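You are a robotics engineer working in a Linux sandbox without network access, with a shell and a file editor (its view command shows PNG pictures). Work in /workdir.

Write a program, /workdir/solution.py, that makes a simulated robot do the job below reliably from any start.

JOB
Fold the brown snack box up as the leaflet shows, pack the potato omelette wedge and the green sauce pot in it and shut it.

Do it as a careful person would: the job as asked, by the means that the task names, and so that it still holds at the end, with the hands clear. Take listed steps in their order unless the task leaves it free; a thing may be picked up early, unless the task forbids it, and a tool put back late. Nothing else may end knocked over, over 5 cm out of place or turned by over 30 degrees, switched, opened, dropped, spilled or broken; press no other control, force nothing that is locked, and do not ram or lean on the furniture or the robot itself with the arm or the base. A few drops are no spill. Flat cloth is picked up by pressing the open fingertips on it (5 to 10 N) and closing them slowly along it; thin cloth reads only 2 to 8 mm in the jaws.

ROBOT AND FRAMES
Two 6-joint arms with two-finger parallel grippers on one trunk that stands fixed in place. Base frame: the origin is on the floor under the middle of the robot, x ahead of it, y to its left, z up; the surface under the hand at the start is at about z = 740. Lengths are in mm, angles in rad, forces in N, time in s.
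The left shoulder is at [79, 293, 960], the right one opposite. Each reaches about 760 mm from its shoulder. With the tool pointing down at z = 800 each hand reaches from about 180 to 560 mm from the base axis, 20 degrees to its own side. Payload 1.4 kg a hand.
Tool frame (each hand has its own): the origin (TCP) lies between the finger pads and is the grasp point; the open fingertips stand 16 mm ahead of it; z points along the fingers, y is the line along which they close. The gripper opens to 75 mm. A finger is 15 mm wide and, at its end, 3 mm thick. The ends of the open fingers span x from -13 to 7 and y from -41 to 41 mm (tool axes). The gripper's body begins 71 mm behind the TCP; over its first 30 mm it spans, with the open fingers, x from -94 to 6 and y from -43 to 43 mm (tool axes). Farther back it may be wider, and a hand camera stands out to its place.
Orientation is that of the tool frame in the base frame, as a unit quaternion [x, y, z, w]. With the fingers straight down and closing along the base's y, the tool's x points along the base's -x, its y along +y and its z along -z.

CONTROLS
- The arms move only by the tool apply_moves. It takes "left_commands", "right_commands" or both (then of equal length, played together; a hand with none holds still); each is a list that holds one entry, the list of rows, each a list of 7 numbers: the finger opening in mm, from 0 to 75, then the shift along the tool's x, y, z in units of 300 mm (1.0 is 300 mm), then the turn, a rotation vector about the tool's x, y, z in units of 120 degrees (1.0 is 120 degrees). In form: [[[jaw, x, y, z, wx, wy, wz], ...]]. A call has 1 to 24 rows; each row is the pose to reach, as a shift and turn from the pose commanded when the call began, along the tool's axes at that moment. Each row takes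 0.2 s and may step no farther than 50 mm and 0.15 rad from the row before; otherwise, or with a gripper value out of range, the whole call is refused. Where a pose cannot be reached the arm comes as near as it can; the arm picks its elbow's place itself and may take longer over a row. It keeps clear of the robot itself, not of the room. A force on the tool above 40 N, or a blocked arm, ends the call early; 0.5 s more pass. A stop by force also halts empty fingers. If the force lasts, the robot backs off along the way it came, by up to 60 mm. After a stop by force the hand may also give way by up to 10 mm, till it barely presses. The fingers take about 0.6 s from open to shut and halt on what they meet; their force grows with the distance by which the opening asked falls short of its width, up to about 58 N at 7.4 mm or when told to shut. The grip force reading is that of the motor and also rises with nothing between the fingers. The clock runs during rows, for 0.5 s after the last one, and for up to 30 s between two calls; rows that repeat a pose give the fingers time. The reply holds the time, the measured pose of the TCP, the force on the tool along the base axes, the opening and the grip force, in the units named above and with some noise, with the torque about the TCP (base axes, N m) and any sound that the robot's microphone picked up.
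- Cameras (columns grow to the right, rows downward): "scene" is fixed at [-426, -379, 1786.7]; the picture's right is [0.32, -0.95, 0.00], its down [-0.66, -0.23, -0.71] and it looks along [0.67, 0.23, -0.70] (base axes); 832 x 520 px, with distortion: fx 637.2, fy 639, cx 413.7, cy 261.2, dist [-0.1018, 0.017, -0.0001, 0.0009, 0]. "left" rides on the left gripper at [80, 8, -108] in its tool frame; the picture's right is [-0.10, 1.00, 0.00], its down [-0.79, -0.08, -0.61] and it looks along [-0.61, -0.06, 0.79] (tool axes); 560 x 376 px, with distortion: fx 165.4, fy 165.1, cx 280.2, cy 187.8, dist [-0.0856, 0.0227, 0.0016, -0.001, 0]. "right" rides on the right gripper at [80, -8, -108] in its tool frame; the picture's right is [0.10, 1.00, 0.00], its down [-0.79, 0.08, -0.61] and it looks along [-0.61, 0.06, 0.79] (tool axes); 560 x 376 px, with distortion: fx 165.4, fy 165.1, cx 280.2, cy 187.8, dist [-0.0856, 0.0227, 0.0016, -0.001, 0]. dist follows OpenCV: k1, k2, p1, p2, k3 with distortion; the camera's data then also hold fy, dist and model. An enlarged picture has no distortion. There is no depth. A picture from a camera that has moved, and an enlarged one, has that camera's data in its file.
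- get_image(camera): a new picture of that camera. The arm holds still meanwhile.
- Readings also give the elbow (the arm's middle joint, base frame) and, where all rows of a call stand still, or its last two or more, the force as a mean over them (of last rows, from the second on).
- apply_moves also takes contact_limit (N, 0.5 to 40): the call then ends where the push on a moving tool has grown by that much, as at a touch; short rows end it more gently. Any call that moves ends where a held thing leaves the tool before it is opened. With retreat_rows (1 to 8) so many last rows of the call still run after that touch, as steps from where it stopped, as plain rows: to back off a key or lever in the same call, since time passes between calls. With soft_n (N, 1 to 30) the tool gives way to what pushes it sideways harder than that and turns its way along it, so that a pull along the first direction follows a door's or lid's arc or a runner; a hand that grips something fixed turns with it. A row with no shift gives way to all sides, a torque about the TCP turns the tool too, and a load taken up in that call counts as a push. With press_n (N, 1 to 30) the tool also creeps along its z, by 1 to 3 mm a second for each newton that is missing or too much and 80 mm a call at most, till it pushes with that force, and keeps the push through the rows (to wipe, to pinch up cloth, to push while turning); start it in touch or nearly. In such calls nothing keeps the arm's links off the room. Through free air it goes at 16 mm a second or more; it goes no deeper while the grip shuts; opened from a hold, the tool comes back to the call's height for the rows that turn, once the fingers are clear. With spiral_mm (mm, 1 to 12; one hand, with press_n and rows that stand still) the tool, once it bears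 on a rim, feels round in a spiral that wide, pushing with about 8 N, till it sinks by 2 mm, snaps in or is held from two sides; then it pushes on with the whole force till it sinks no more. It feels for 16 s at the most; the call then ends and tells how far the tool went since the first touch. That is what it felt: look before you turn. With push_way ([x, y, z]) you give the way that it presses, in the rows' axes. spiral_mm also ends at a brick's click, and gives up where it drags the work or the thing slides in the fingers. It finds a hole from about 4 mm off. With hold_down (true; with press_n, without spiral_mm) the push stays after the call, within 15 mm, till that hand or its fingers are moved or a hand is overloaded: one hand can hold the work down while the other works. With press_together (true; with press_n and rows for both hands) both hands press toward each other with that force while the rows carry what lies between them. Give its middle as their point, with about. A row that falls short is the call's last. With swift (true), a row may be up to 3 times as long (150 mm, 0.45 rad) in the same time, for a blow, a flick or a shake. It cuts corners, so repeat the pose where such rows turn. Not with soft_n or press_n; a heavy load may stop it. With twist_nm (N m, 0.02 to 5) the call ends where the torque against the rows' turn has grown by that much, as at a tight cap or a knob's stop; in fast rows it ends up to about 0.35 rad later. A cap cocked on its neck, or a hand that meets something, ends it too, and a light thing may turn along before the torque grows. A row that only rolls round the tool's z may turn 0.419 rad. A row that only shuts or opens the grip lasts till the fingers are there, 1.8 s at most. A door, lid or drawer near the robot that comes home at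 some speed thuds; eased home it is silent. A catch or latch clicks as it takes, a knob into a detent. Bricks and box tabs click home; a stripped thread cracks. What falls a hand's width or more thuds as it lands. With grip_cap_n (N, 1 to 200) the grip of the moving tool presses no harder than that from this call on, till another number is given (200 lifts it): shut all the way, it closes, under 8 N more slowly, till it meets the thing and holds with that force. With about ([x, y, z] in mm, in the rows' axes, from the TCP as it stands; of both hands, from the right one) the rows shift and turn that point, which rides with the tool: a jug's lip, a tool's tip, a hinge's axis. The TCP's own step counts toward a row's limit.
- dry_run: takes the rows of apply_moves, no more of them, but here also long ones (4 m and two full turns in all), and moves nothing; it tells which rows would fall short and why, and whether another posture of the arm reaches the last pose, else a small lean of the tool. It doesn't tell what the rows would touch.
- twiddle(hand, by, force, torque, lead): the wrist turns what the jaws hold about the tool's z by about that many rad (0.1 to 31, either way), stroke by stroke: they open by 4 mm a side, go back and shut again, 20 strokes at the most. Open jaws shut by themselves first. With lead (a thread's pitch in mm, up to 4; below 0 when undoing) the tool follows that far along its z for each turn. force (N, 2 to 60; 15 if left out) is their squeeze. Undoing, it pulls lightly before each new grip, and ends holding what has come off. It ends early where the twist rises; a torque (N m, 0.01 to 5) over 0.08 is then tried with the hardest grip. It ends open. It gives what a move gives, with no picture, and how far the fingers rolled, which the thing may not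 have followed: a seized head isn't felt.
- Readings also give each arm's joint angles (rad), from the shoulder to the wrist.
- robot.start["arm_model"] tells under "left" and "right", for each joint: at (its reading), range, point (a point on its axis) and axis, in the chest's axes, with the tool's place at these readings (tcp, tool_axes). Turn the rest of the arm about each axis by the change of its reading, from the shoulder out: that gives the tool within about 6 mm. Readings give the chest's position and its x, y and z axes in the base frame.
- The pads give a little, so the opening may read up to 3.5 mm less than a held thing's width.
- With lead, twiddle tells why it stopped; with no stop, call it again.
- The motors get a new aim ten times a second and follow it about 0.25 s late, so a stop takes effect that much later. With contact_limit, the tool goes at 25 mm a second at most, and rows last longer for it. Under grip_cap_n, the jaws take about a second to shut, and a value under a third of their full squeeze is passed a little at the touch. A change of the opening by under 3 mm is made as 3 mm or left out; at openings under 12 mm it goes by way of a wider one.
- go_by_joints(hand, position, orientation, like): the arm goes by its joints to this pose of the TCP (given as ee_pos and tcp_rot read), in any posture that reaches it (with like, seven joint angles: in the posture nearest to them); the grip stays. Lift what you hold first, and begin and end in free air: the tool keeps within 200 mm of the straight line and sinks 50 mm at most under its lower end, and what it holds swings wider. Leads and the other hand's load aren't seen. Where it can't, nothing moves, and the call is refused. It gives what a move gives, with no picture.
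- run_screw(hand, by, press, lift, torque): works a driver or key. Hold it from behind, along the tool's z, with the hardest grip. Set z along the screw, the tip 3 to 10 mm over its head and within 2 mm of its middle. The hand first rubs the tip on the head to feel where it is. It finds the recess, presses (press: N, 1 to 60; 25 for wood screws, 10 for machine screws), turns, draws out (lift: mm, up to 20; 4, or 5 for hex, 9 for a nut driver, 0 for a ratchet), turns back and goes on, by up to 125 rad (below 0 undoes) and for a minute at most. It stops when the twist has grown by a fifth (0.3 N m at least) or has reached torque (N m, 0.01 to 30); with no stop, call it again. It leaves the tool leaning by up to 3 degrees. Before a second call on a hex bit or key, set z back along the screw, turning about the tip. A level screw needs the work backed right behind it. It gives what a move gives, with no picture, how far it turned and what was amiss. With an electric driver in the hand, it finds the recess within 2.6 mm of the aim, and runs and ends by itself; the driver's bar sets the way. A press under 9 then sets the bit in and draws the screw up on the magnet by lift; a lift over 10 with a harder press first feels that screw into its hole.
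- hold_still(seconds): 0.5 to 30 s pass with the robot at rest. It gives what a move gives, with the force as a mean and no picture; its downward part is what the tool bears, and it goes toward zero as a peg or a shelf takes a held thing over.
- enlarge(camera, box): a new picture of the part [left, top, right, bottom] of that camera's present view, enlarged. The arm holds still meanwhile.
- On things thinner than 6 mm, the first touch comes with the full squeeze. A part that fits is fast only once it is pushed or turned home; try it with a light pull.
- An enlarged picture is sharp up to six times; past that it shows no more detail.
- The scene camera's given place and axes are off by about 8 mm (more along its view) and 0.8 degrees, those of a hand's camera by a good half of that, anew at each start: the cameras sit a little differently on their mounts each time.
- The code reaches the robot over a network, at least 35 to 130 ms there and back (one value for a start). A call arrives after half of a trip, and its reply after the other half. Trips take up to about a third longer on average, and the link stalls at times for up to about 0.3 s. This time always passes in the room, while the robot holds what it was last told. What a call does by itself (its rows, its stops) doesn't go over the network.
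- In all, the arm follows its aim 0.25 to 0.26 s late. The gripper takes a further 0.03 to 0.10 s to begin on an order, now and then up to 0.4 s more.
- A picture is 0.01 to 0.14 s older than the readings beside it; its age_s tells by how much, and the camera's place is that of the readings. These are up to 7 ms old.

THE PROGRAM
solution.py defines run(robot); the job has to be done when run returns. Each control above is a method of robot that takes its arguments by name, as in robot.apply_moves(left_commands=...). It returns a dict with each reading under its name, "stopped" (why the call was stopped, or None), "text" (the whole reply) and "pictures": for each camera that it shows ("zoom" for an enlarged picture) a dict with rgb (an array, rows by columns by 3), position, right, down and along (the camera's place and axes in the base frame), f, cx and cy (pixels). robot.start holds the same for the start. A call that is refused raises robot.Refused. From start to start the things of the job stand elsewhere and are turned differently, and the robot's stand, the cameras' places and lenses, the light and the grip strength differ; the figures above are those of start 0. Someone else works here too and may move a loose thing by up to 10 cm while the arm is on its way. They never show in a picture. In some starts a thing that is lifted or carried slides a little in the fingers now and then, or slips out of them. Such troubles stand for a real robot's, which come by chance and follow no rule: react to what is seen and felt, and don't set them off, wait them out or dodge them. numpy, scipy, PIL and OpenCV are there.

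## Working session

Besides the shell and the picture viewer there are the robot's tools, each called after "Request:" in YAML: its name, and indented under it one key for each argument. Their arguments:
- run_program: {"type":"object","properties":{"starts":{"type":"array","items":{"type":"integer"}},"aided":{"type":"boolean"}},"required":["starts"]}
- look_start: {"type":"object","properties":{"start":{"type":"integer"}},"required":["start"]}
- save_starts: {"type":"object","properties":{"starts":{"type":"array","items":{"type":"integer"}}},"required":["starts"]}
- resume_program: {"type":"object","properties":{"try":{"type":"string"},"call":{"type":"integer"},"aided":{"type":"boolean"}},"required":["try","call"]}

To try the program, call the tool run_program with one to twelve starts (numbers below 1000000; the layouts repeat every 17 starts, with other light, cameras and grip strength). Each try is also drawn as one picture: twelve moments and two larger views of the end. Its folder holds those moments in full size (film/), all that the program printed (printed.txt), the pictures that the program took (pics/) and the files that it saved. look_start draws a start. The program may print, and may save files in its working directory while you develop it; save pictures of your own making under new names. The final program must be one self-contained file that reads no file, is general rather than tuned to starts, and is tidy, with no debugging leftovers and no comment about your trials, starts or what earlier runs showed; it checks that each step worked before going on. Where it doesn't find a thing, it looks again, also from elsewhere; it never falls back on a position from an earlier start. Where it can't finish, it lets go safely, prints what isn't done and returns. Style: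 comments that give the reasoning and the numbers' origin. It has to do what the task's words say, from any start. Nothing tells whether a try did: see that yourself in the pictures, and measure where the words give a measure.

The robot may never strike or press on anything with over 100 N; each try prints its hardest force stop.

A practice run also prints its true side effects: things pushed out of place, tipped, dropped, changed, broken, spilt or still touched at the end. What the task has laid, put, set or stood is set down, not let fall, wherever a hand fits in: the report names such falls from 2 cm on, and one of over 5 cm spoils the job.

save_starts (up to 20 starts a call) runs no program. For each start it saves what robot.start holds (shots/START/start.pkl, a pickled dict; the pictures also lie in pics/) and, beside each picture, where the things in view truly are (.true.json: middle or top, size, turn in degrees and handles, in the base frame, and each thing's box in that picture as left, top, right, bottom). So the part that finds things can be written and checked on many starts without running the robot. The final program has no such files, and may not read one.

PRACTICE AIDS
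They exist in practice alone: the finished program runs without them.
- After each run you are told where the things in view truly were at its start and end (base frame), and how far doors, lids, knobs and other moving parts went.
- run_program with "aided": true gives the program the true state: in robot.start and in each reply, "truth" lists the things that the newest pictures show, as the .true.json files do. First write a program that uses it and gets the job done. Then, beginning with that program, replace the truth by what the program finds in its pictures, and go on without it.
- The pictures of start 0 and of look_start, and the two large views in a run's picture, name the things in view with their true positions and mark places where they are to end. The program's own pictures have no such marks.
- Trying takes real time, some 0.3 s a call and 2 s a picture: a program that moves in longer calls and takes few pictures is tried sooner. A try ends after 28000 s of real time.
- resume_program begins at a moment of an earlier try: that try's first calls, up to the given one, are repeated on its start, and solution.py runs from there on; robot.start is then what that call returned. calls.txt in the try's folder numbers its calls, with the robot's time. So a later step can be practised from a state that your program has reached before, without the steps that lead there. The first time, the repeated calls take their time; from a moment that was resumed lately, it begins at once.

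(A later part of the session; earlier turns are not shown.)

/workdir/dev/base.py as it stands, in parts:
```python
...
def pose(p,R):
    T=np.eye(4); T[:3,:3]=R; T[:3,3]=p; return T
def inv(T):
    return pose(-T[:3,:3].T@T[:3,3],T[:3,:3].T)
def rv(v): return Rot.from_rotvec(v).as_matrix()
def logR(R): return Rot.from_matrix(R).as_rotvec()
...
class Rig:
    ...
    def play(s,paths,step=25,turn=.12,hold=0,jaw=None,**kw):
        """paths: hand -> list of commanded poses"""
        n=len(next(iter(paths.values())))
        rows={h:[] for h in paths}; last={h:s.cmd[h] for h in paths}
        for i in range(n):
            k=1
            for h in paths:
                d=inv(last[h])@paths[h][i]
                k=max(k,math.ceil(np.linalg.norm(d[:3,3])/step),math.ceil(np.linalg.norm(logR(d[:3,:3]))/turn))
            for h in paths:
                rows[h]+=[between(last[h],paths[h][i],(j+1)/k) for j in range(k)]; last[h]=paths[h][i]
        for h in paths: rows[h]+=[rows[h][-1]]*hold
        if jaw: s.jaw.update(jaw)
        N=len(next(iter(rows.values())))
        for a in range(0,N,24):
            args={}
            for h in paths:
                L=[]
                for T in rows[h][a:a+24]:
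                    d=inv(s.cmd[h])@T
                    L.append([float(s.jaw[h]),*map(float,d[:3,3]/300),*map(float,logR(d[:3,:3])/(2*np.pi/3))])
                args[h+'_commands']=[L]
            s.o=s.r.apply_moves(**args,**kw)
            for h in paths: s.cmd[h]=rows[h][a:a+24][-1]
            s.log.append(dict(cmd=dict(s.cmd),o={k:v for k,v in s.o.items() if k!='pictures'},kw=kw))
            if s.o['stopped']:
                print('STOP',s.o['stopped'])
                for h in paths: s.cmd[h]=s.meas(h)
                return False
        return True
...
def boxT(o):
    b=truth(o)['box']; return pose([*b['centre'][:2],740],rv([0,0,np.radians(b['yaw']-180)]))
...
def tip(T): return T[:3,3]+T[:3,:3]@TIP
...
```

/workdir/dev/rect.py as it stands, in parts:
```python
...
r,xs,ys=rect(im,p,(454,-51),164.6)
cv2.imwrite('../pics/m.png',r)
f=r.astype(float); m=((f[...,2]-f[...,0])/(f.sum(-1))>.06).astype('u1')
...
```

```bash
cd /workdir/dev; cat > vis.py <<'E'
from base import *
CARD=1.6
def _sym(*half): return [(x,y) for x,y in half]+[(-x,y) for x,y in half[::-1]]
def _side(s):
    wall=[(s*81,-59.6),(s*143,-59.6),(s*143,59.6),(s*81,59.6)]
    ear=[(s*82.5,59.6),(s*141.2,59.6),(s*141.2,99.5),(s*131.5,118.5),(s*82.5,118.5)]
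    return wall[::s],ear[::s]
# name: parent, point on the crease, direction away from the crease, outline (anticlockwise)
PANELS={
 'floor':(None,None,None,_sym((81,-62),(81,62))),
 'wall+':('floor',(81,0),(1,0),_side(1)[0]), 'wall-':('floor',(-81,0),(-1,0),_side(-1)[0]),
 'ear+':('wall+',(0,59.6),(0,1),_side(1)[1]), 'ear-':('wall-',(0,59.6),(0,1),_side(-1)[1]),
 'front':('floor',(0,62),(0,1),_sym((82,62),(82,124))),
 'top':('front',(0,124),(0,1),_sym((78.7,124),(78.7,129))),
 'inner':('top',(0,129),(0,1),_sym((78.5,129),(76,188.2))),
 'back':('floor',(0,-62),(0,-1),_sym((80.8,-124),(80.8,-62))),
 'lid':('back',(0,-124),(0,-1),_sym((77.2,-241),(77.2,-124))),
 'flap':('lid',(0,-241),(0,-1),_sym((61.2,-294.3),(72.8,-241))),
}
HINGES=[n for n in PANELS if n!='floor']
def frames(ang):
    M={'floor':np.eye(4)}
    for n in HINGES:
        par,p,d,_=PANELS[n]; p=np.array([*p,CARD/2]); R=rv(np.cross([*d,0],[0,0,1])*np.radians(ang.get(n,0)))
        M[n]=M[par]@pose(p-R@p,R)
    return M
def app(T,X): return np.asarray(X)@T[:3,:3].T+T[:3,3]
def _samples(gap=5):
    S=[]
    for k,(n,(par,p,d,poly)) in enumerate(PANELS.items()):
        P=np.array(poly,float)
        for a,b in zip(P,np.roll(P,-1,0)):
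            L=np.linalg.norm(b-a); t=(b-a)/L; out=np.array([t[1],-t[0]])
            if L<12: continue
            for s in np.linspace(3,L-3,int(L/gap)):
                x=a+t*s
                if n=='inner' and out[1]>.9 and 24<abs(x[0])<65:
                    if not 30<abs(x[0])<59: continue
                    x=x+[0,2]
                hinge=-1
                for j,(m,(par2,p2,d2,_)) in enumerate(PANELS.items()):
                    if (m==n or par2==n) and p2 is not None and abs((x-p2)@d2)<.1: hinge=j
                S.append((k,hinge,*x,*t))
    return np.array(S)
SAMPLES=_samples(); NAMES=list(PANELS)
def hits(M,eye,X):
    """distance along eye->X (1 at X) to each panel, inf where missed; box frame"""
    out=np.full((len(PANELS),len(X)),np.inf)
    for k,n in enumerate(NAMES):
        I=inv(M[n]); e=app(I,eye); d=app(I,X)-e
        s=(CARD/2-e[2])/np.where(abs(d[:,2])<1e-9,1e-9,d[:,2]); q=e[:2]+s[:,None]*d[:,:2]
        P=np.array(PANELS[n][3],float); E=np.roll(P,-1,0)-P
        inside=((E[:,0]*(q[:,None,1]-P[:,1])-E[:,1]*(q[:,None,0]-P[:,0]))>=0).all(1)&(s>0)
        out[k,inside]=s[inside]
    return out
class View:
    def __init__(s,p):
        s.rgb=p['rgb']; U,_,V=np.linalg.svd(np.array([p['right'],p['down'],p['along']]).T)
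        s.T=pose(p['position'],U@V); s.f=np.array([p['f'],p.get('fy',p['f'])]); s.c=np.array([p['cx'],p['cy']])
        s.dist=p.get('dist',np.zeros(5)); s.h,s.w=s.rgb.shape[:2]
        g=np.log(cv2.GaussianBlur(s.rgb.astype('f4'),(0,0),.7)+8)
        s.feat=np.dstack([2*g[...,1]-g[...,0]-g[...,2],g[...,0]-g[...,1],g[...,1]])
    def pix(s,c):
        z=np.maximum(c[...,2],1e-3); x=np.clip(c[...,0]/z,-2.6,2.6); y=np.clip(c[...,1]/z,-2.6,2.6)
        k1,k2,p1,p2,k3=s.dist; r=x*x+y*y; d=1+r*(k1+r*(k2+r*k3))
        return np.stack([x*d+2*p1*x*y+p2*(r+2*x*x),y*d+p1*(r+2*y*y)+2*p2*x*y],-1)*s.f+s.c
    def ray(s,uv):
        K=np.array([[s.f[0],0,s.c[0]],[0,s.f[1],s.c[1]],[0,0,1]])
        p=cv2.undistortPointsIter(np.array(uv,float).reshape(-1,1,2),K,np.array(s.dist,float),None,None,(3,30,1e-6))[:,0]
        return np.c_[p,np.ones(len(p))]
    def inside(s,uv,m=2): return (uv[...,0]>m)&(uv[...,1]>m)&(uv[...,0]<s.w-1-m)&(uv[...,1]<s.h-1-m)
    def read(s,uv,img=None):
        return cv2.remap(s.feat if img is None else img,uv[...,0].astype('f4'),uv[...,1].astype('f4'),cv2.INTER_LINEAR,borderMode=cv2.BORDER_REPLICATE)
    def top(s,T,xs,ys,z=0):
        """features on a grid of the plane z of the frame T (given in camera axes)"""
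        X=np.stack([*np.meshgrid(xs,ys),np.full((len(ys),len(xs)),z)],-1); c=app(T,X); uv=s.pix(c)
        return s.read(uv),s.inside(uv)&(c[...,2]>10)
def draw(v,C,ang={},scale=2,extra=None):
    im=cv2.resize(v.rgb,None,fx=scale,fy=scale); M=frames(ang); k=SAMPLES[:,0].astype(int)
    X=np.c_[SAMPLES[:,2:4],np.full(len(k),CARD/2)]; X=np.array([app(M[NAMES[i]],x) for i,x in zip(k,X)])
    vis=hits(M,inv(C)[:3,3],X).min(0)>.98; c=app(C,X)
    for u in v.pix(c)[vis&(c[:,2]>10)]: cv2.circle(im,tuple(int(round(a)) for a in (u+.5)*scale-.5),1,(255,0,0),-1)
    if extra is not None:
        for u in extra: cv2.circle(im,tuple(int(round(a)) for a in (u+.5)*scale-.5),1,(0,0,255),-1)
    return im[...,::-1]
E
cat > t1.py <<'E'
from vis import *
ims=[];yy=[]
for s in [8,16,4]:
    st,D=pickle.load(open(f'../runs/012_start{s}/cal.pkl','rb')); B=boxT(st)
    W=[d for d in D if d[0]=='wide']
    for d in (W[1],W[7],W[24]):
        v=View(d[3]['pictures'][d[1]]); ims.append(draw(v,inv(v.T)@B,scale=1))
        yy.append(np.repeat(np.clip(v.feat[...,:1]*500+100,0,255).astype('u1'),3,2))
cv2.imwrite('../pics/m.png',np.vstack([np.hstack(ims[r:r+3]) for r in(0,3,6)]+[np.hstack(yy[0::3])]))
E
python3 t1.py
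```

```text
(no output)
```

View /workdir/pics/m.png

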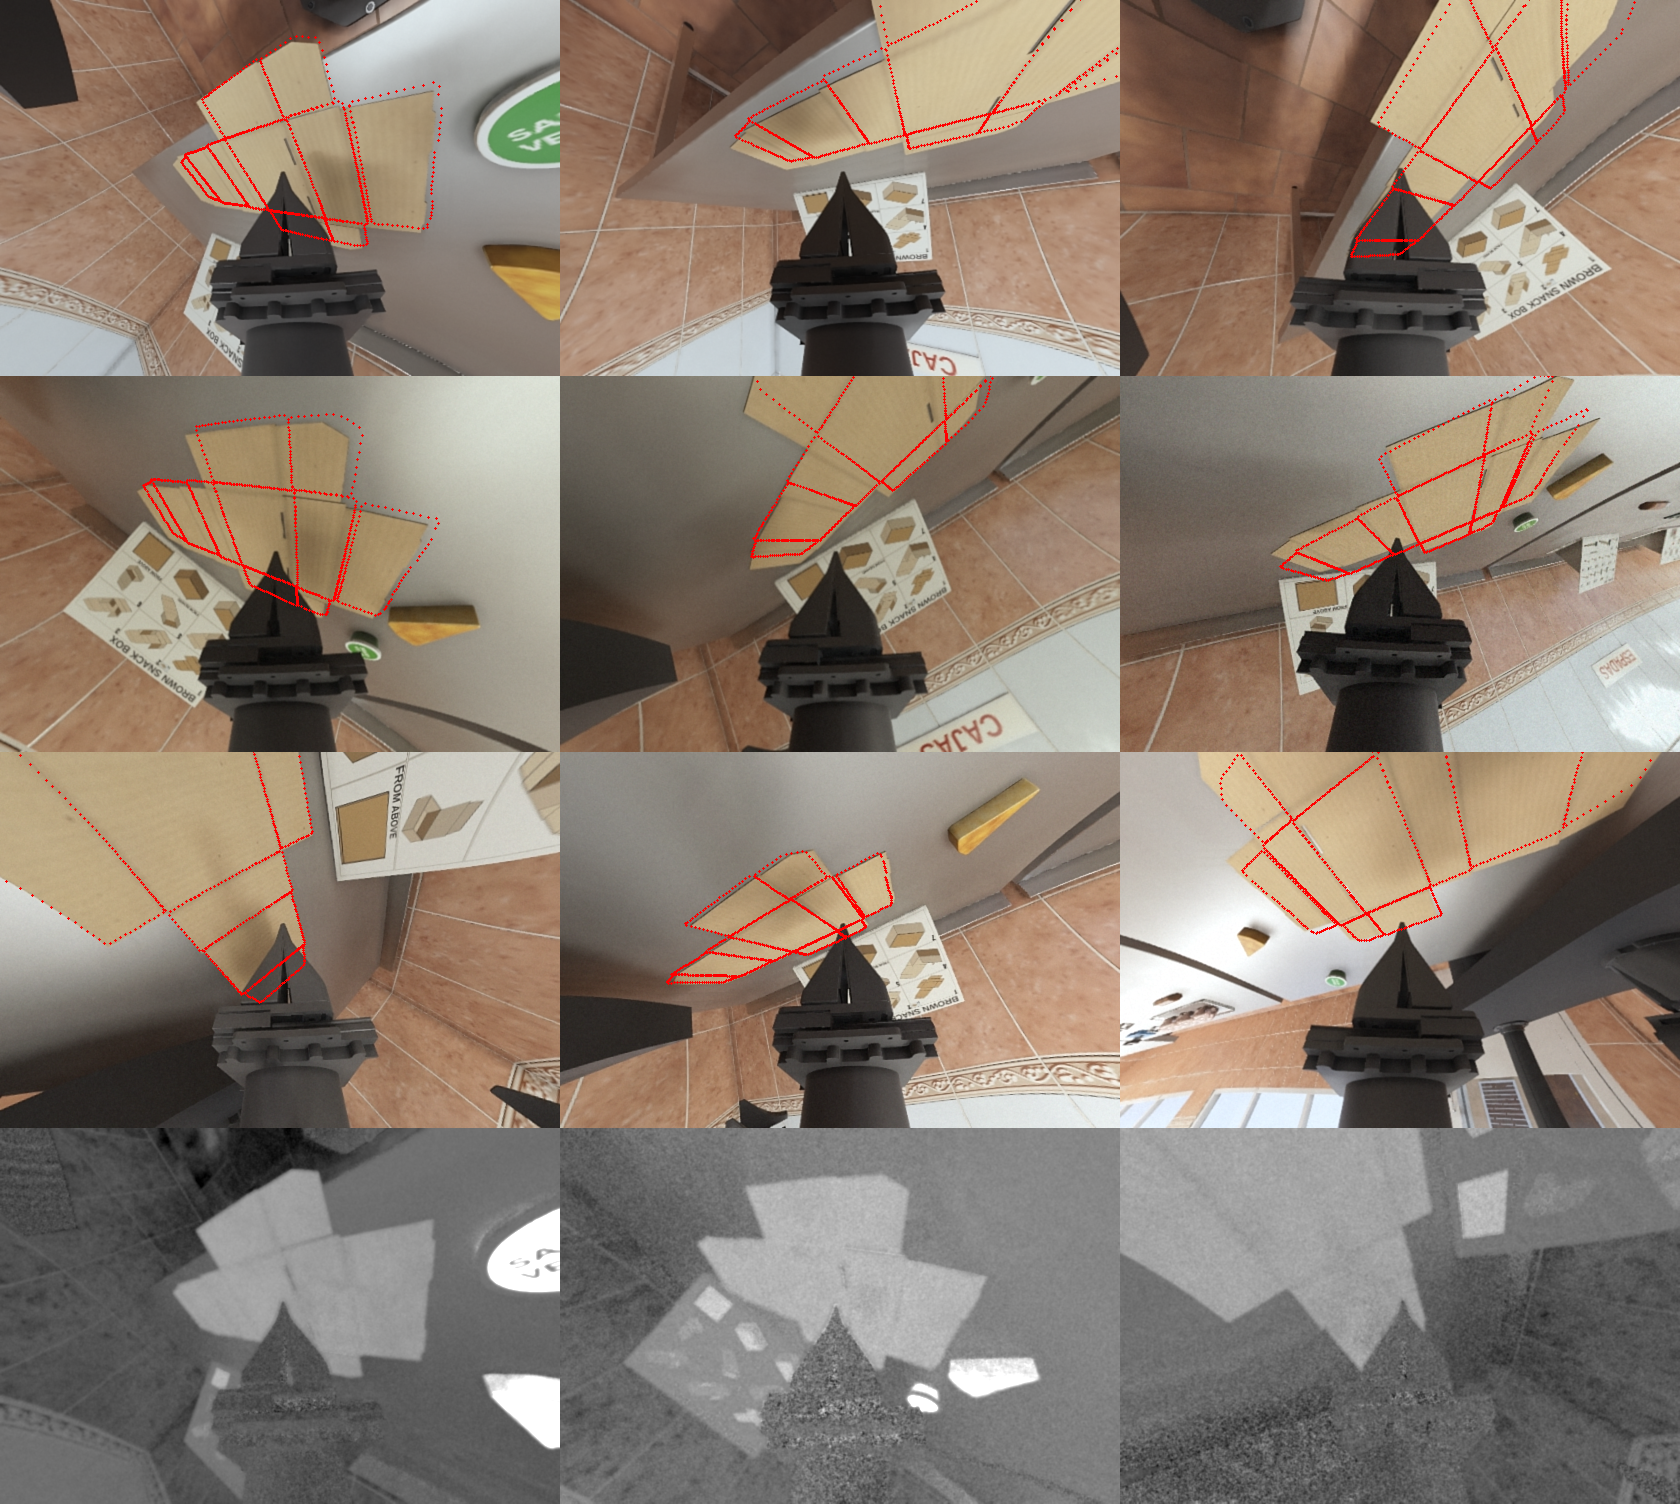

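```bash
cd /workdir/dev; cat >> vis.py <<'E'
KS=SAMPLES[:,0].astype(int)
def small(d): return pose(d[:3],rv(d[3:]))
def place(M,k,X):
    A=np.array([M[n] for n in NAMES])[k]; return np.einsum('nij,nj->ni',A[:,:3,:3],X)+A[:,:3,3]
def outline(v,C,ang):
    """the edge points that this camera should see: panel, flat place, pixel, outward normal, card behind?"""
    M=frames(ang); eye=inv(C)[:3,3]; A=np.array([M[n] for n in NAMES])[KS]
    X=np.c_[SAMPLES[:,2:4],np.full(len(KS),CARD/2)]; P=place(M,KS,X)
    t=np.einsum('nij,nj->ni',A[:,:3,:2],SAMPLES[:,4:6]); nz=A[:,:3,2]; out=np.cross(t,nz)
    look=P-eye; dist=np.linalg.norm(look,axis=1); look/=dist[:,None]
    side=np.cross(t,look); side/=np.linalg.norm(side,axis=1)[:,None]+1e-9; side*=np.sign((side*out).sum(1))[:,None]
    X[:,2]+=np.sign((side*nz).sum(1))*CARD/2
    c=app(C,place(M,KS,X)); uv=v.pix(c); d=v.pix(c+t@C[:3,:3].T)-uv
    n=np.c_[d[:,1],-d[:,0]]; n/=np.linalg.norm(n,axis=1)[:,None]+1e-9
    n*=np.sign(((v.pix(c+side@C[:3,:3].T)-uv)*n).sum(1))[:,None]
    px=dist/v.f[0]
    near=hits(M,eye,P-out*.5); near[KS,np.arange(len(KS))]=np.inf
    beyond=hits(M,eye,P+side*np.maximum(2.5,3*px)[:,None]).min(0)
    fold=np.array([0]+[abs(ang.get(h,0)) for h in HINGES]+[99])[SAMPLES[:,1].astype(int)]
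    ok=(c[:,2]>15)&v.inside(uv,4)&(near.min(0)>1-2.5/dist)&(abs((side*out).sum(1))>.12)&(fold>25)
    return dict(k=KS[ok],X=X[ok],uv=uv[ok],n=n[ok],behind=(beyond[ok]-1)*dist[ok],px=px[ok],hinge=SAMPLES[ok,1]>=0)
def measure(v,E,R):
    s=np.arange(-R-4,R+5.); t=E['n'][:,::-1]*[1,-1]
    uv=E['uv'][:,None]+s[None,:,None]*E['n'][:,None]
    F=sum(v.read(uv+a*t[:,None]) for a in(-2,-1,0,1,2))/5
    inn=(F[:,0:-8]+F[:,1:-7]+F[:,2:-6])/3; out=(F[:,6:-2]+F[:,7:-1]+F[:,8:])/3
    dY=inn[...,0]-out[...,0]
    ok=(dY>.045)&(out[...,2]>inn[...,2]-.9)&(inn[...,2]>4.0)&(inn[...,0]<v.Y+.15)&(inn[...,0]>v.Y-.09)&v.inside(uv[:,4:-4],2)
    sc=np.where(ok,np.minimum(dY,.25),0)*(1-.4*(s[4:-4]/R)**2); j=sc.argmax(1); i=np.arange(len(j))
    d=(inn-out)[i,j]*[1,2,0]
    W=F[i[:,None],j[:,None]+np.arange(9)]; p=(W*d[:,None]).sum(-1); p=(p-p[:,7:].mean(1,keepdims=True))/(p[:,:2].mean(1,keepdims=True)-p[:,7:].mean(1,keepdims=True)+1e-9)
    off=s[4:-4][j]+np.clip(p[:,1:8],-.2,1.2).sum(1)-3.5
    return off,(sc[i,j]>0)&np.isinf(E['behind'])
def fit_cam(v,C,ang={},Rs=(22,14,8,4,3),sig=(12,.06)):
    C0=C; d=np.zeros(6); M=frames(ang); W0=np.diag([sig[0]**-2]*3+[sig[1]**-2]*3)
    X=np.array([[x,y,CARD] for x in np.linspace(-70,70,9) for y in np.linspace(-250,170,22)]); c=app(C,X); uv=v.pix(c); f=v.read(uv[None])[0][v.inside(uv)&(c[:,2]>10)]
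    v.Y=np.median(f[f[:,2]>4.3,0])
    for R in Rs:
        C=small(d)@C0; E=outline(v,C,ang); off,ok=measure(v,E,R)
        P=place(M,E['k'][ok],E['X'][ok]); n=E['n'][ok]; z=E['uv'][ok]+off[ok,None]*n
        f=lambda d:((v.pix(app(small(d)@C0,P))-z)*n).sum(1)
        for it in range(4):
            r=f(d); J=np.array([(f(d+e)-r)/e.sum() for e in np.diag([.1]*3+[5e-4]*3)]).T
            w=1/(1+(r/(R/2/1.6**it+.2))**2)**2
            H=J.T@(J*w[:,None])+W0; d=d-np.linalg.solve(H,J.T@(w*r)+W0@d)
    r=f(d); return small(d)@C0,dict(n=int((abs(r)<1).sum()),tot=int(np.isinf(E['behind']).sum()),rms=float(np.sqrt(np.mean(r[abs(r)<1]**2))),H=H,z=z,P=P,nrm=n,r=r)
E
cat > t2.py <<'E'
from vis import *
out={}
for s in [8,16,4]:
    st,D=pickle.load(open(f'../runs/012_start{s}/cal.pkl','rb')); B=boxT(st); out[s]=[]
    for kind,h,sg,o in D:
        if kind not in('wide','zoom'): continue
        v=View(next(iter(o['pictures'].values()))); C,i=fit_cam(v,inv(v.T)@B,Rs=(22,14,8,4,3) if kind=='wide' else (45,22,14,8,4,3))
        Tc=B@inv(C); Tm=pose(o[h+'_ee_pos'],Rot.from_quat(o[h+'_tcp_rot']).as_matrix()); Tt=Tc@inv(v.T)@Tm
        if s==16 and h=='left': print(kind,i['n'],i['tot'],round(i['rms'],2),'Y',round(v.Y,2),'dcam',Tc[:3,3]-v.T[:3,3],'dtip',tip(Tt)-tip(Tm),'rot',np.degrees(logR(Tc[:3,:3]@v.T[:3,:3].T)),'sd',np.sqrt(np.diag(np.linalg.inv(i['H'])))[:3])
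        v.rgb=None; v.feat=None
        out[s].append((kind,h,sg,np.array(o[h+'_joint angles']),Tm,v,C,i))
    out[s]=(st['arm_model'],B,out[s])
pickle.dump(out,open('calfit.pkl','wb'))
E
time python3 t2.py
```

```text
Traceback (most recent call last):
  File "/workdir/dev/t2.py", line 8, in <module>
    Tc=B@inv(C); Tm=pose(o[h+'_ee_pos'],Rot.from_quat(o[h+'_tcp_rot']).as_matrix()); Tt=Tc@inv(v.T)@Tm
                         ~^^^^^^^^^^^^^
KeyError: 'left_ee_pos'

real	0m0.468s
user	0m0.578s
sys	0m0.070s
```

```bash
cd /workdir; ls; ls dev; cat dev/base.py
```

```text
dev
pics
runs
shots
solution.py
start0
view_all.py
base.py
e1.py
e2.py
e3.py
e4.py
e5.py
e6.py
e7.py
e8.py
id1.py
mont.py
rect.py
t1.py
t2.py
topv.py
vis.py
import time, math, pickle
import numpy as np
import cv2
from scipy.spatial.transform import Rotation as Rot
np.set_printoptions(precision=1, suppress=True, linewidth=200)

def unit(v):
    v=np.asarray(v,float); return v/np.linalg.norm(v)
def pose(p,R):
    T=np.eye(4); T[:3,:3]=R; T[:3,3]=p; return T
def inv(T):
    return pose(-T[:3,:3].T@T[:3,3],T[:3,:3].T)
def rv(v): return Rot.from_rotvec(v).as_matrix()
def logR(R): return Rot.from_matrix(R).as_rotvec()
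def axes(z,x):
    z=unit(z); x=np.asarray(x,float); x=unit(x-z*(x@z)); return np.c_[x,np.cross(z,x),z]
def between(A,B,t):
    return pose(A[:3,3]+(B[:3,3]-A[:3,3])*t, A[:3,:3]@rv(logR(A[:3,:3].T@B[:3,:3])*t))
def fk(m,q):
    R=np.eye(3); t=np.zeros(3); P=[];A=[]
    for i in range(7):
        a=np.array(m['axis'][i]); p=np.array(m['point'][i])
        P.append(R@p+t); A.append(R@a)
        if np.linalg.norm(a)<.5: continue
        Ri=rv(unit(a)*(q[i]-m['at'][i]))
        t=R@(p-Ri@p)+t; R=R@Ri
    U,_,V=np.linalg.svd(np.array(m['tool_axes']).T)
    return pose(R@np.array(m['tcp'])+t+[0,0,960],R@U@V),np.array(P)+[0,0,960],np.array(A)

class Rig:
    def __init__(s,robot):
        s.r=robot; s.o=robot.start; s.log=[]
        s.cmd={h:s.meas(h) for h in('left','right')}
        s.jaw={h:s.o[h+'_opening'] for h in('left','right')}
    def meas(s,h):
        return pose(s.o[h+'_ee_pos'],Rot.from_quat(s.o[h+'_tcp_rot']).as_matrix())
    def play(s,paths,step=25,turn=.12,hold=0,jaw=None,**kw):
        """paths: hand -> list of commanded poses"""
        n=len(next(iter(paths.values())))
        rows={h:[] for h in paths}; last={h:s.cmd[h] for h in paths}
        for i in range(n):
            k=1
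            for h in paths:
                d=inv(last[h])@paths[h][i]
                k=max(k,math.ceil(np.linalg.norm(d[:3,3])/step),math.ceil(np.linalg.norm(logR(d[:3,:3]))/turn))
            for h in paths:
                rows[h]+=[between(last[h],paths[h][i],(j+1)/k) for j in range(k)]; last[h]=paths[h][i]
        for h in paths: rows[h]+=[rows[h][-1]]*hold
        if jaw: s.jaw.update(jaw)
        N=len(next(iter(rows.values())))
        for a in range(0,N,24):
            args={}
            for h in paths:
                L=[]
                for T in rows[h][a:a+24]:
                    d=inv(s.cmd[h])@T
                    L.append([float(s.jaw[h]),*map(float,d[:3,3]/300),*map(float,logR(d[:3,:3])/(2*np.pi/3))])
                args[h+'_commands']=[L]
            s.o=s.r.apply_moves(**args,**kw)
            for h in paths: s.cmd[h]=rows[h][a:a+24][-1]
            s.log.append(dict(cmd=dict(s.cmd),o={k:v for k,v in s.o.items() if k!='pictures'},kw=kw))
            if s.o['stopped']:
                print('STOP',s.o['stopped'])
                for h in paths: s.cmd[h]=s.meas(h)
                return False
        return True
    def show(s,h,tag=''):
        M=s.meas(h);C=s.cmd[h]
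        print(tag,h,'t',s.o['time'],'pos',M[:3,3],'m-c',M[:3,3]-C[:3,3],'rot',np.degrees(logR(M[:3,:3]@C[:3,:3].T)),'F',s.o[h+'_ft_force'],'jaw',s.o[h+'_opening'])
DOWN=axes([0,0,-1],[-1,0,0])
def truth(o): return {t['name'].replace('brown snack box ','').replace('brown snack ',''):t for t in o.get('truth',[])}
def angs(o,all=False):
    T=truth(o); b=T.get('box',{})
    return ' '.join(f"{''.join(w[0] for w in n.split())}={t['now']:.0f}" for n,t in sorted(T.items()) if "now" in t and abs(t["now"])>.5)+f" box {b.get('centre')} {b.get('yaw')} t{b.get('tilt')}"
def boxT(o):
    b=truth(o)['box']; return pose([*b['centre'][:2],740],rv([0,0,np.radians(b['yaw']-180)]))
TIP=np.array([0,0,16.])
def at(p,R): return pose(np.asarray(p,float)-R@TIP,R)
def tip(T): return T[:3,3]+T[:3,:3]@TIP
J6=[0,1,3,4,5,6]
def jac(m,q,pt=None):
    T,P,A=fk(m,q); p=T[:3,3] if pt is None else pt
    return np.array([np.r_[np.cross(A[i],p-P[i]),A[i]] for i in J6]).T
def ik(m,T,q,n=30,clip=True):
    q=np.array(q,float); lo,hi=np.array(m['range']).T
    for _ in range(n):
        F,P,A=fk(m,q); e=np.r_[T[:3,3]-F[:3,3],200*logR(T[:3,:3]@F[:3,:3].T)]
        if np.linalg.norm(e)<.01: break
        J=np.array([np.r_[np.cross(A[i],F[:3,3]-P[i]),200*A[i]] for i in J6]).T
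        d=np.linalg.solve(J.T@J+25*np.eye(6),J.T@e); q[J6]+=d*min(1,.5/abs(d).max())
        if clip: q=np.clip(q,lo,hi)
    return q,np.linalg.norm(e)
KQ=np.array([80,80,80,10,10,10.]); DQ=np.array([5,11,11,7,4,5.])/1000
class Rig2(Rig):
    def __init__(s,robot):
        Rig.__init__(s,robot); s.m=robot.start.get('arm_model') or MODEL
        s.q={h:np.array(s.o[h+'_joint angles']) for h in s.cmd}; s.sg={h:np.zeros(6) for h in s.cmd}
        s.des=dict(s.cmd); s.F={h:np.zeros(3) for h in s.cmd}
    def go(s,paths,F={},step=20,turn=.1,hold=1,**kw):
        n=len(next(iter(paths.values()))); out={h:[] for h in paths}
        F0=dict(s.F); F1={h:np.array(F.get(h,(0,0,0)),float) for h in paths}
        for i in range(n):
            k=1
            for h in paths:
                d=inv(s.des[h])@paths[h][i]
                k=max(k,math.ceil(np.linalg.norm(d[:3,3])/step),math.ceil(np.linalg.norm(logR(d[:3,:3]))/turn))
            for h in paths:
                for j in range(k):
                    T=between(s.des[h],paths[h][i],(j+1)/k); q,e=ik(s.m[h],T,s.q[h])
                    if e>2 and j==k-1: print('UNREACH',h,T[:3,3],round(e),q.round(2).tolist())
                    s.sg[h]=np.clip(s.sg[h]+(q-s.q[h])[J6]/.002,-1,1); s.q[h]=q
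                    qc=q.copy(); qc[J6]+=s.sg[h]*DQ+jac(s.m[h],q,tip(T))[:3].T@F1[h]/1000/KQ
                    out[h].append(fk(s.m[h],qc)[0])
                s.des[h]=paths[h][i]; s.F[h]=F1[h]
        ok=s.play(out,step=45,turn=.14,hold=hold,**kw)
        s.log[-1]['des']=dict(s.des)
        return ok
```

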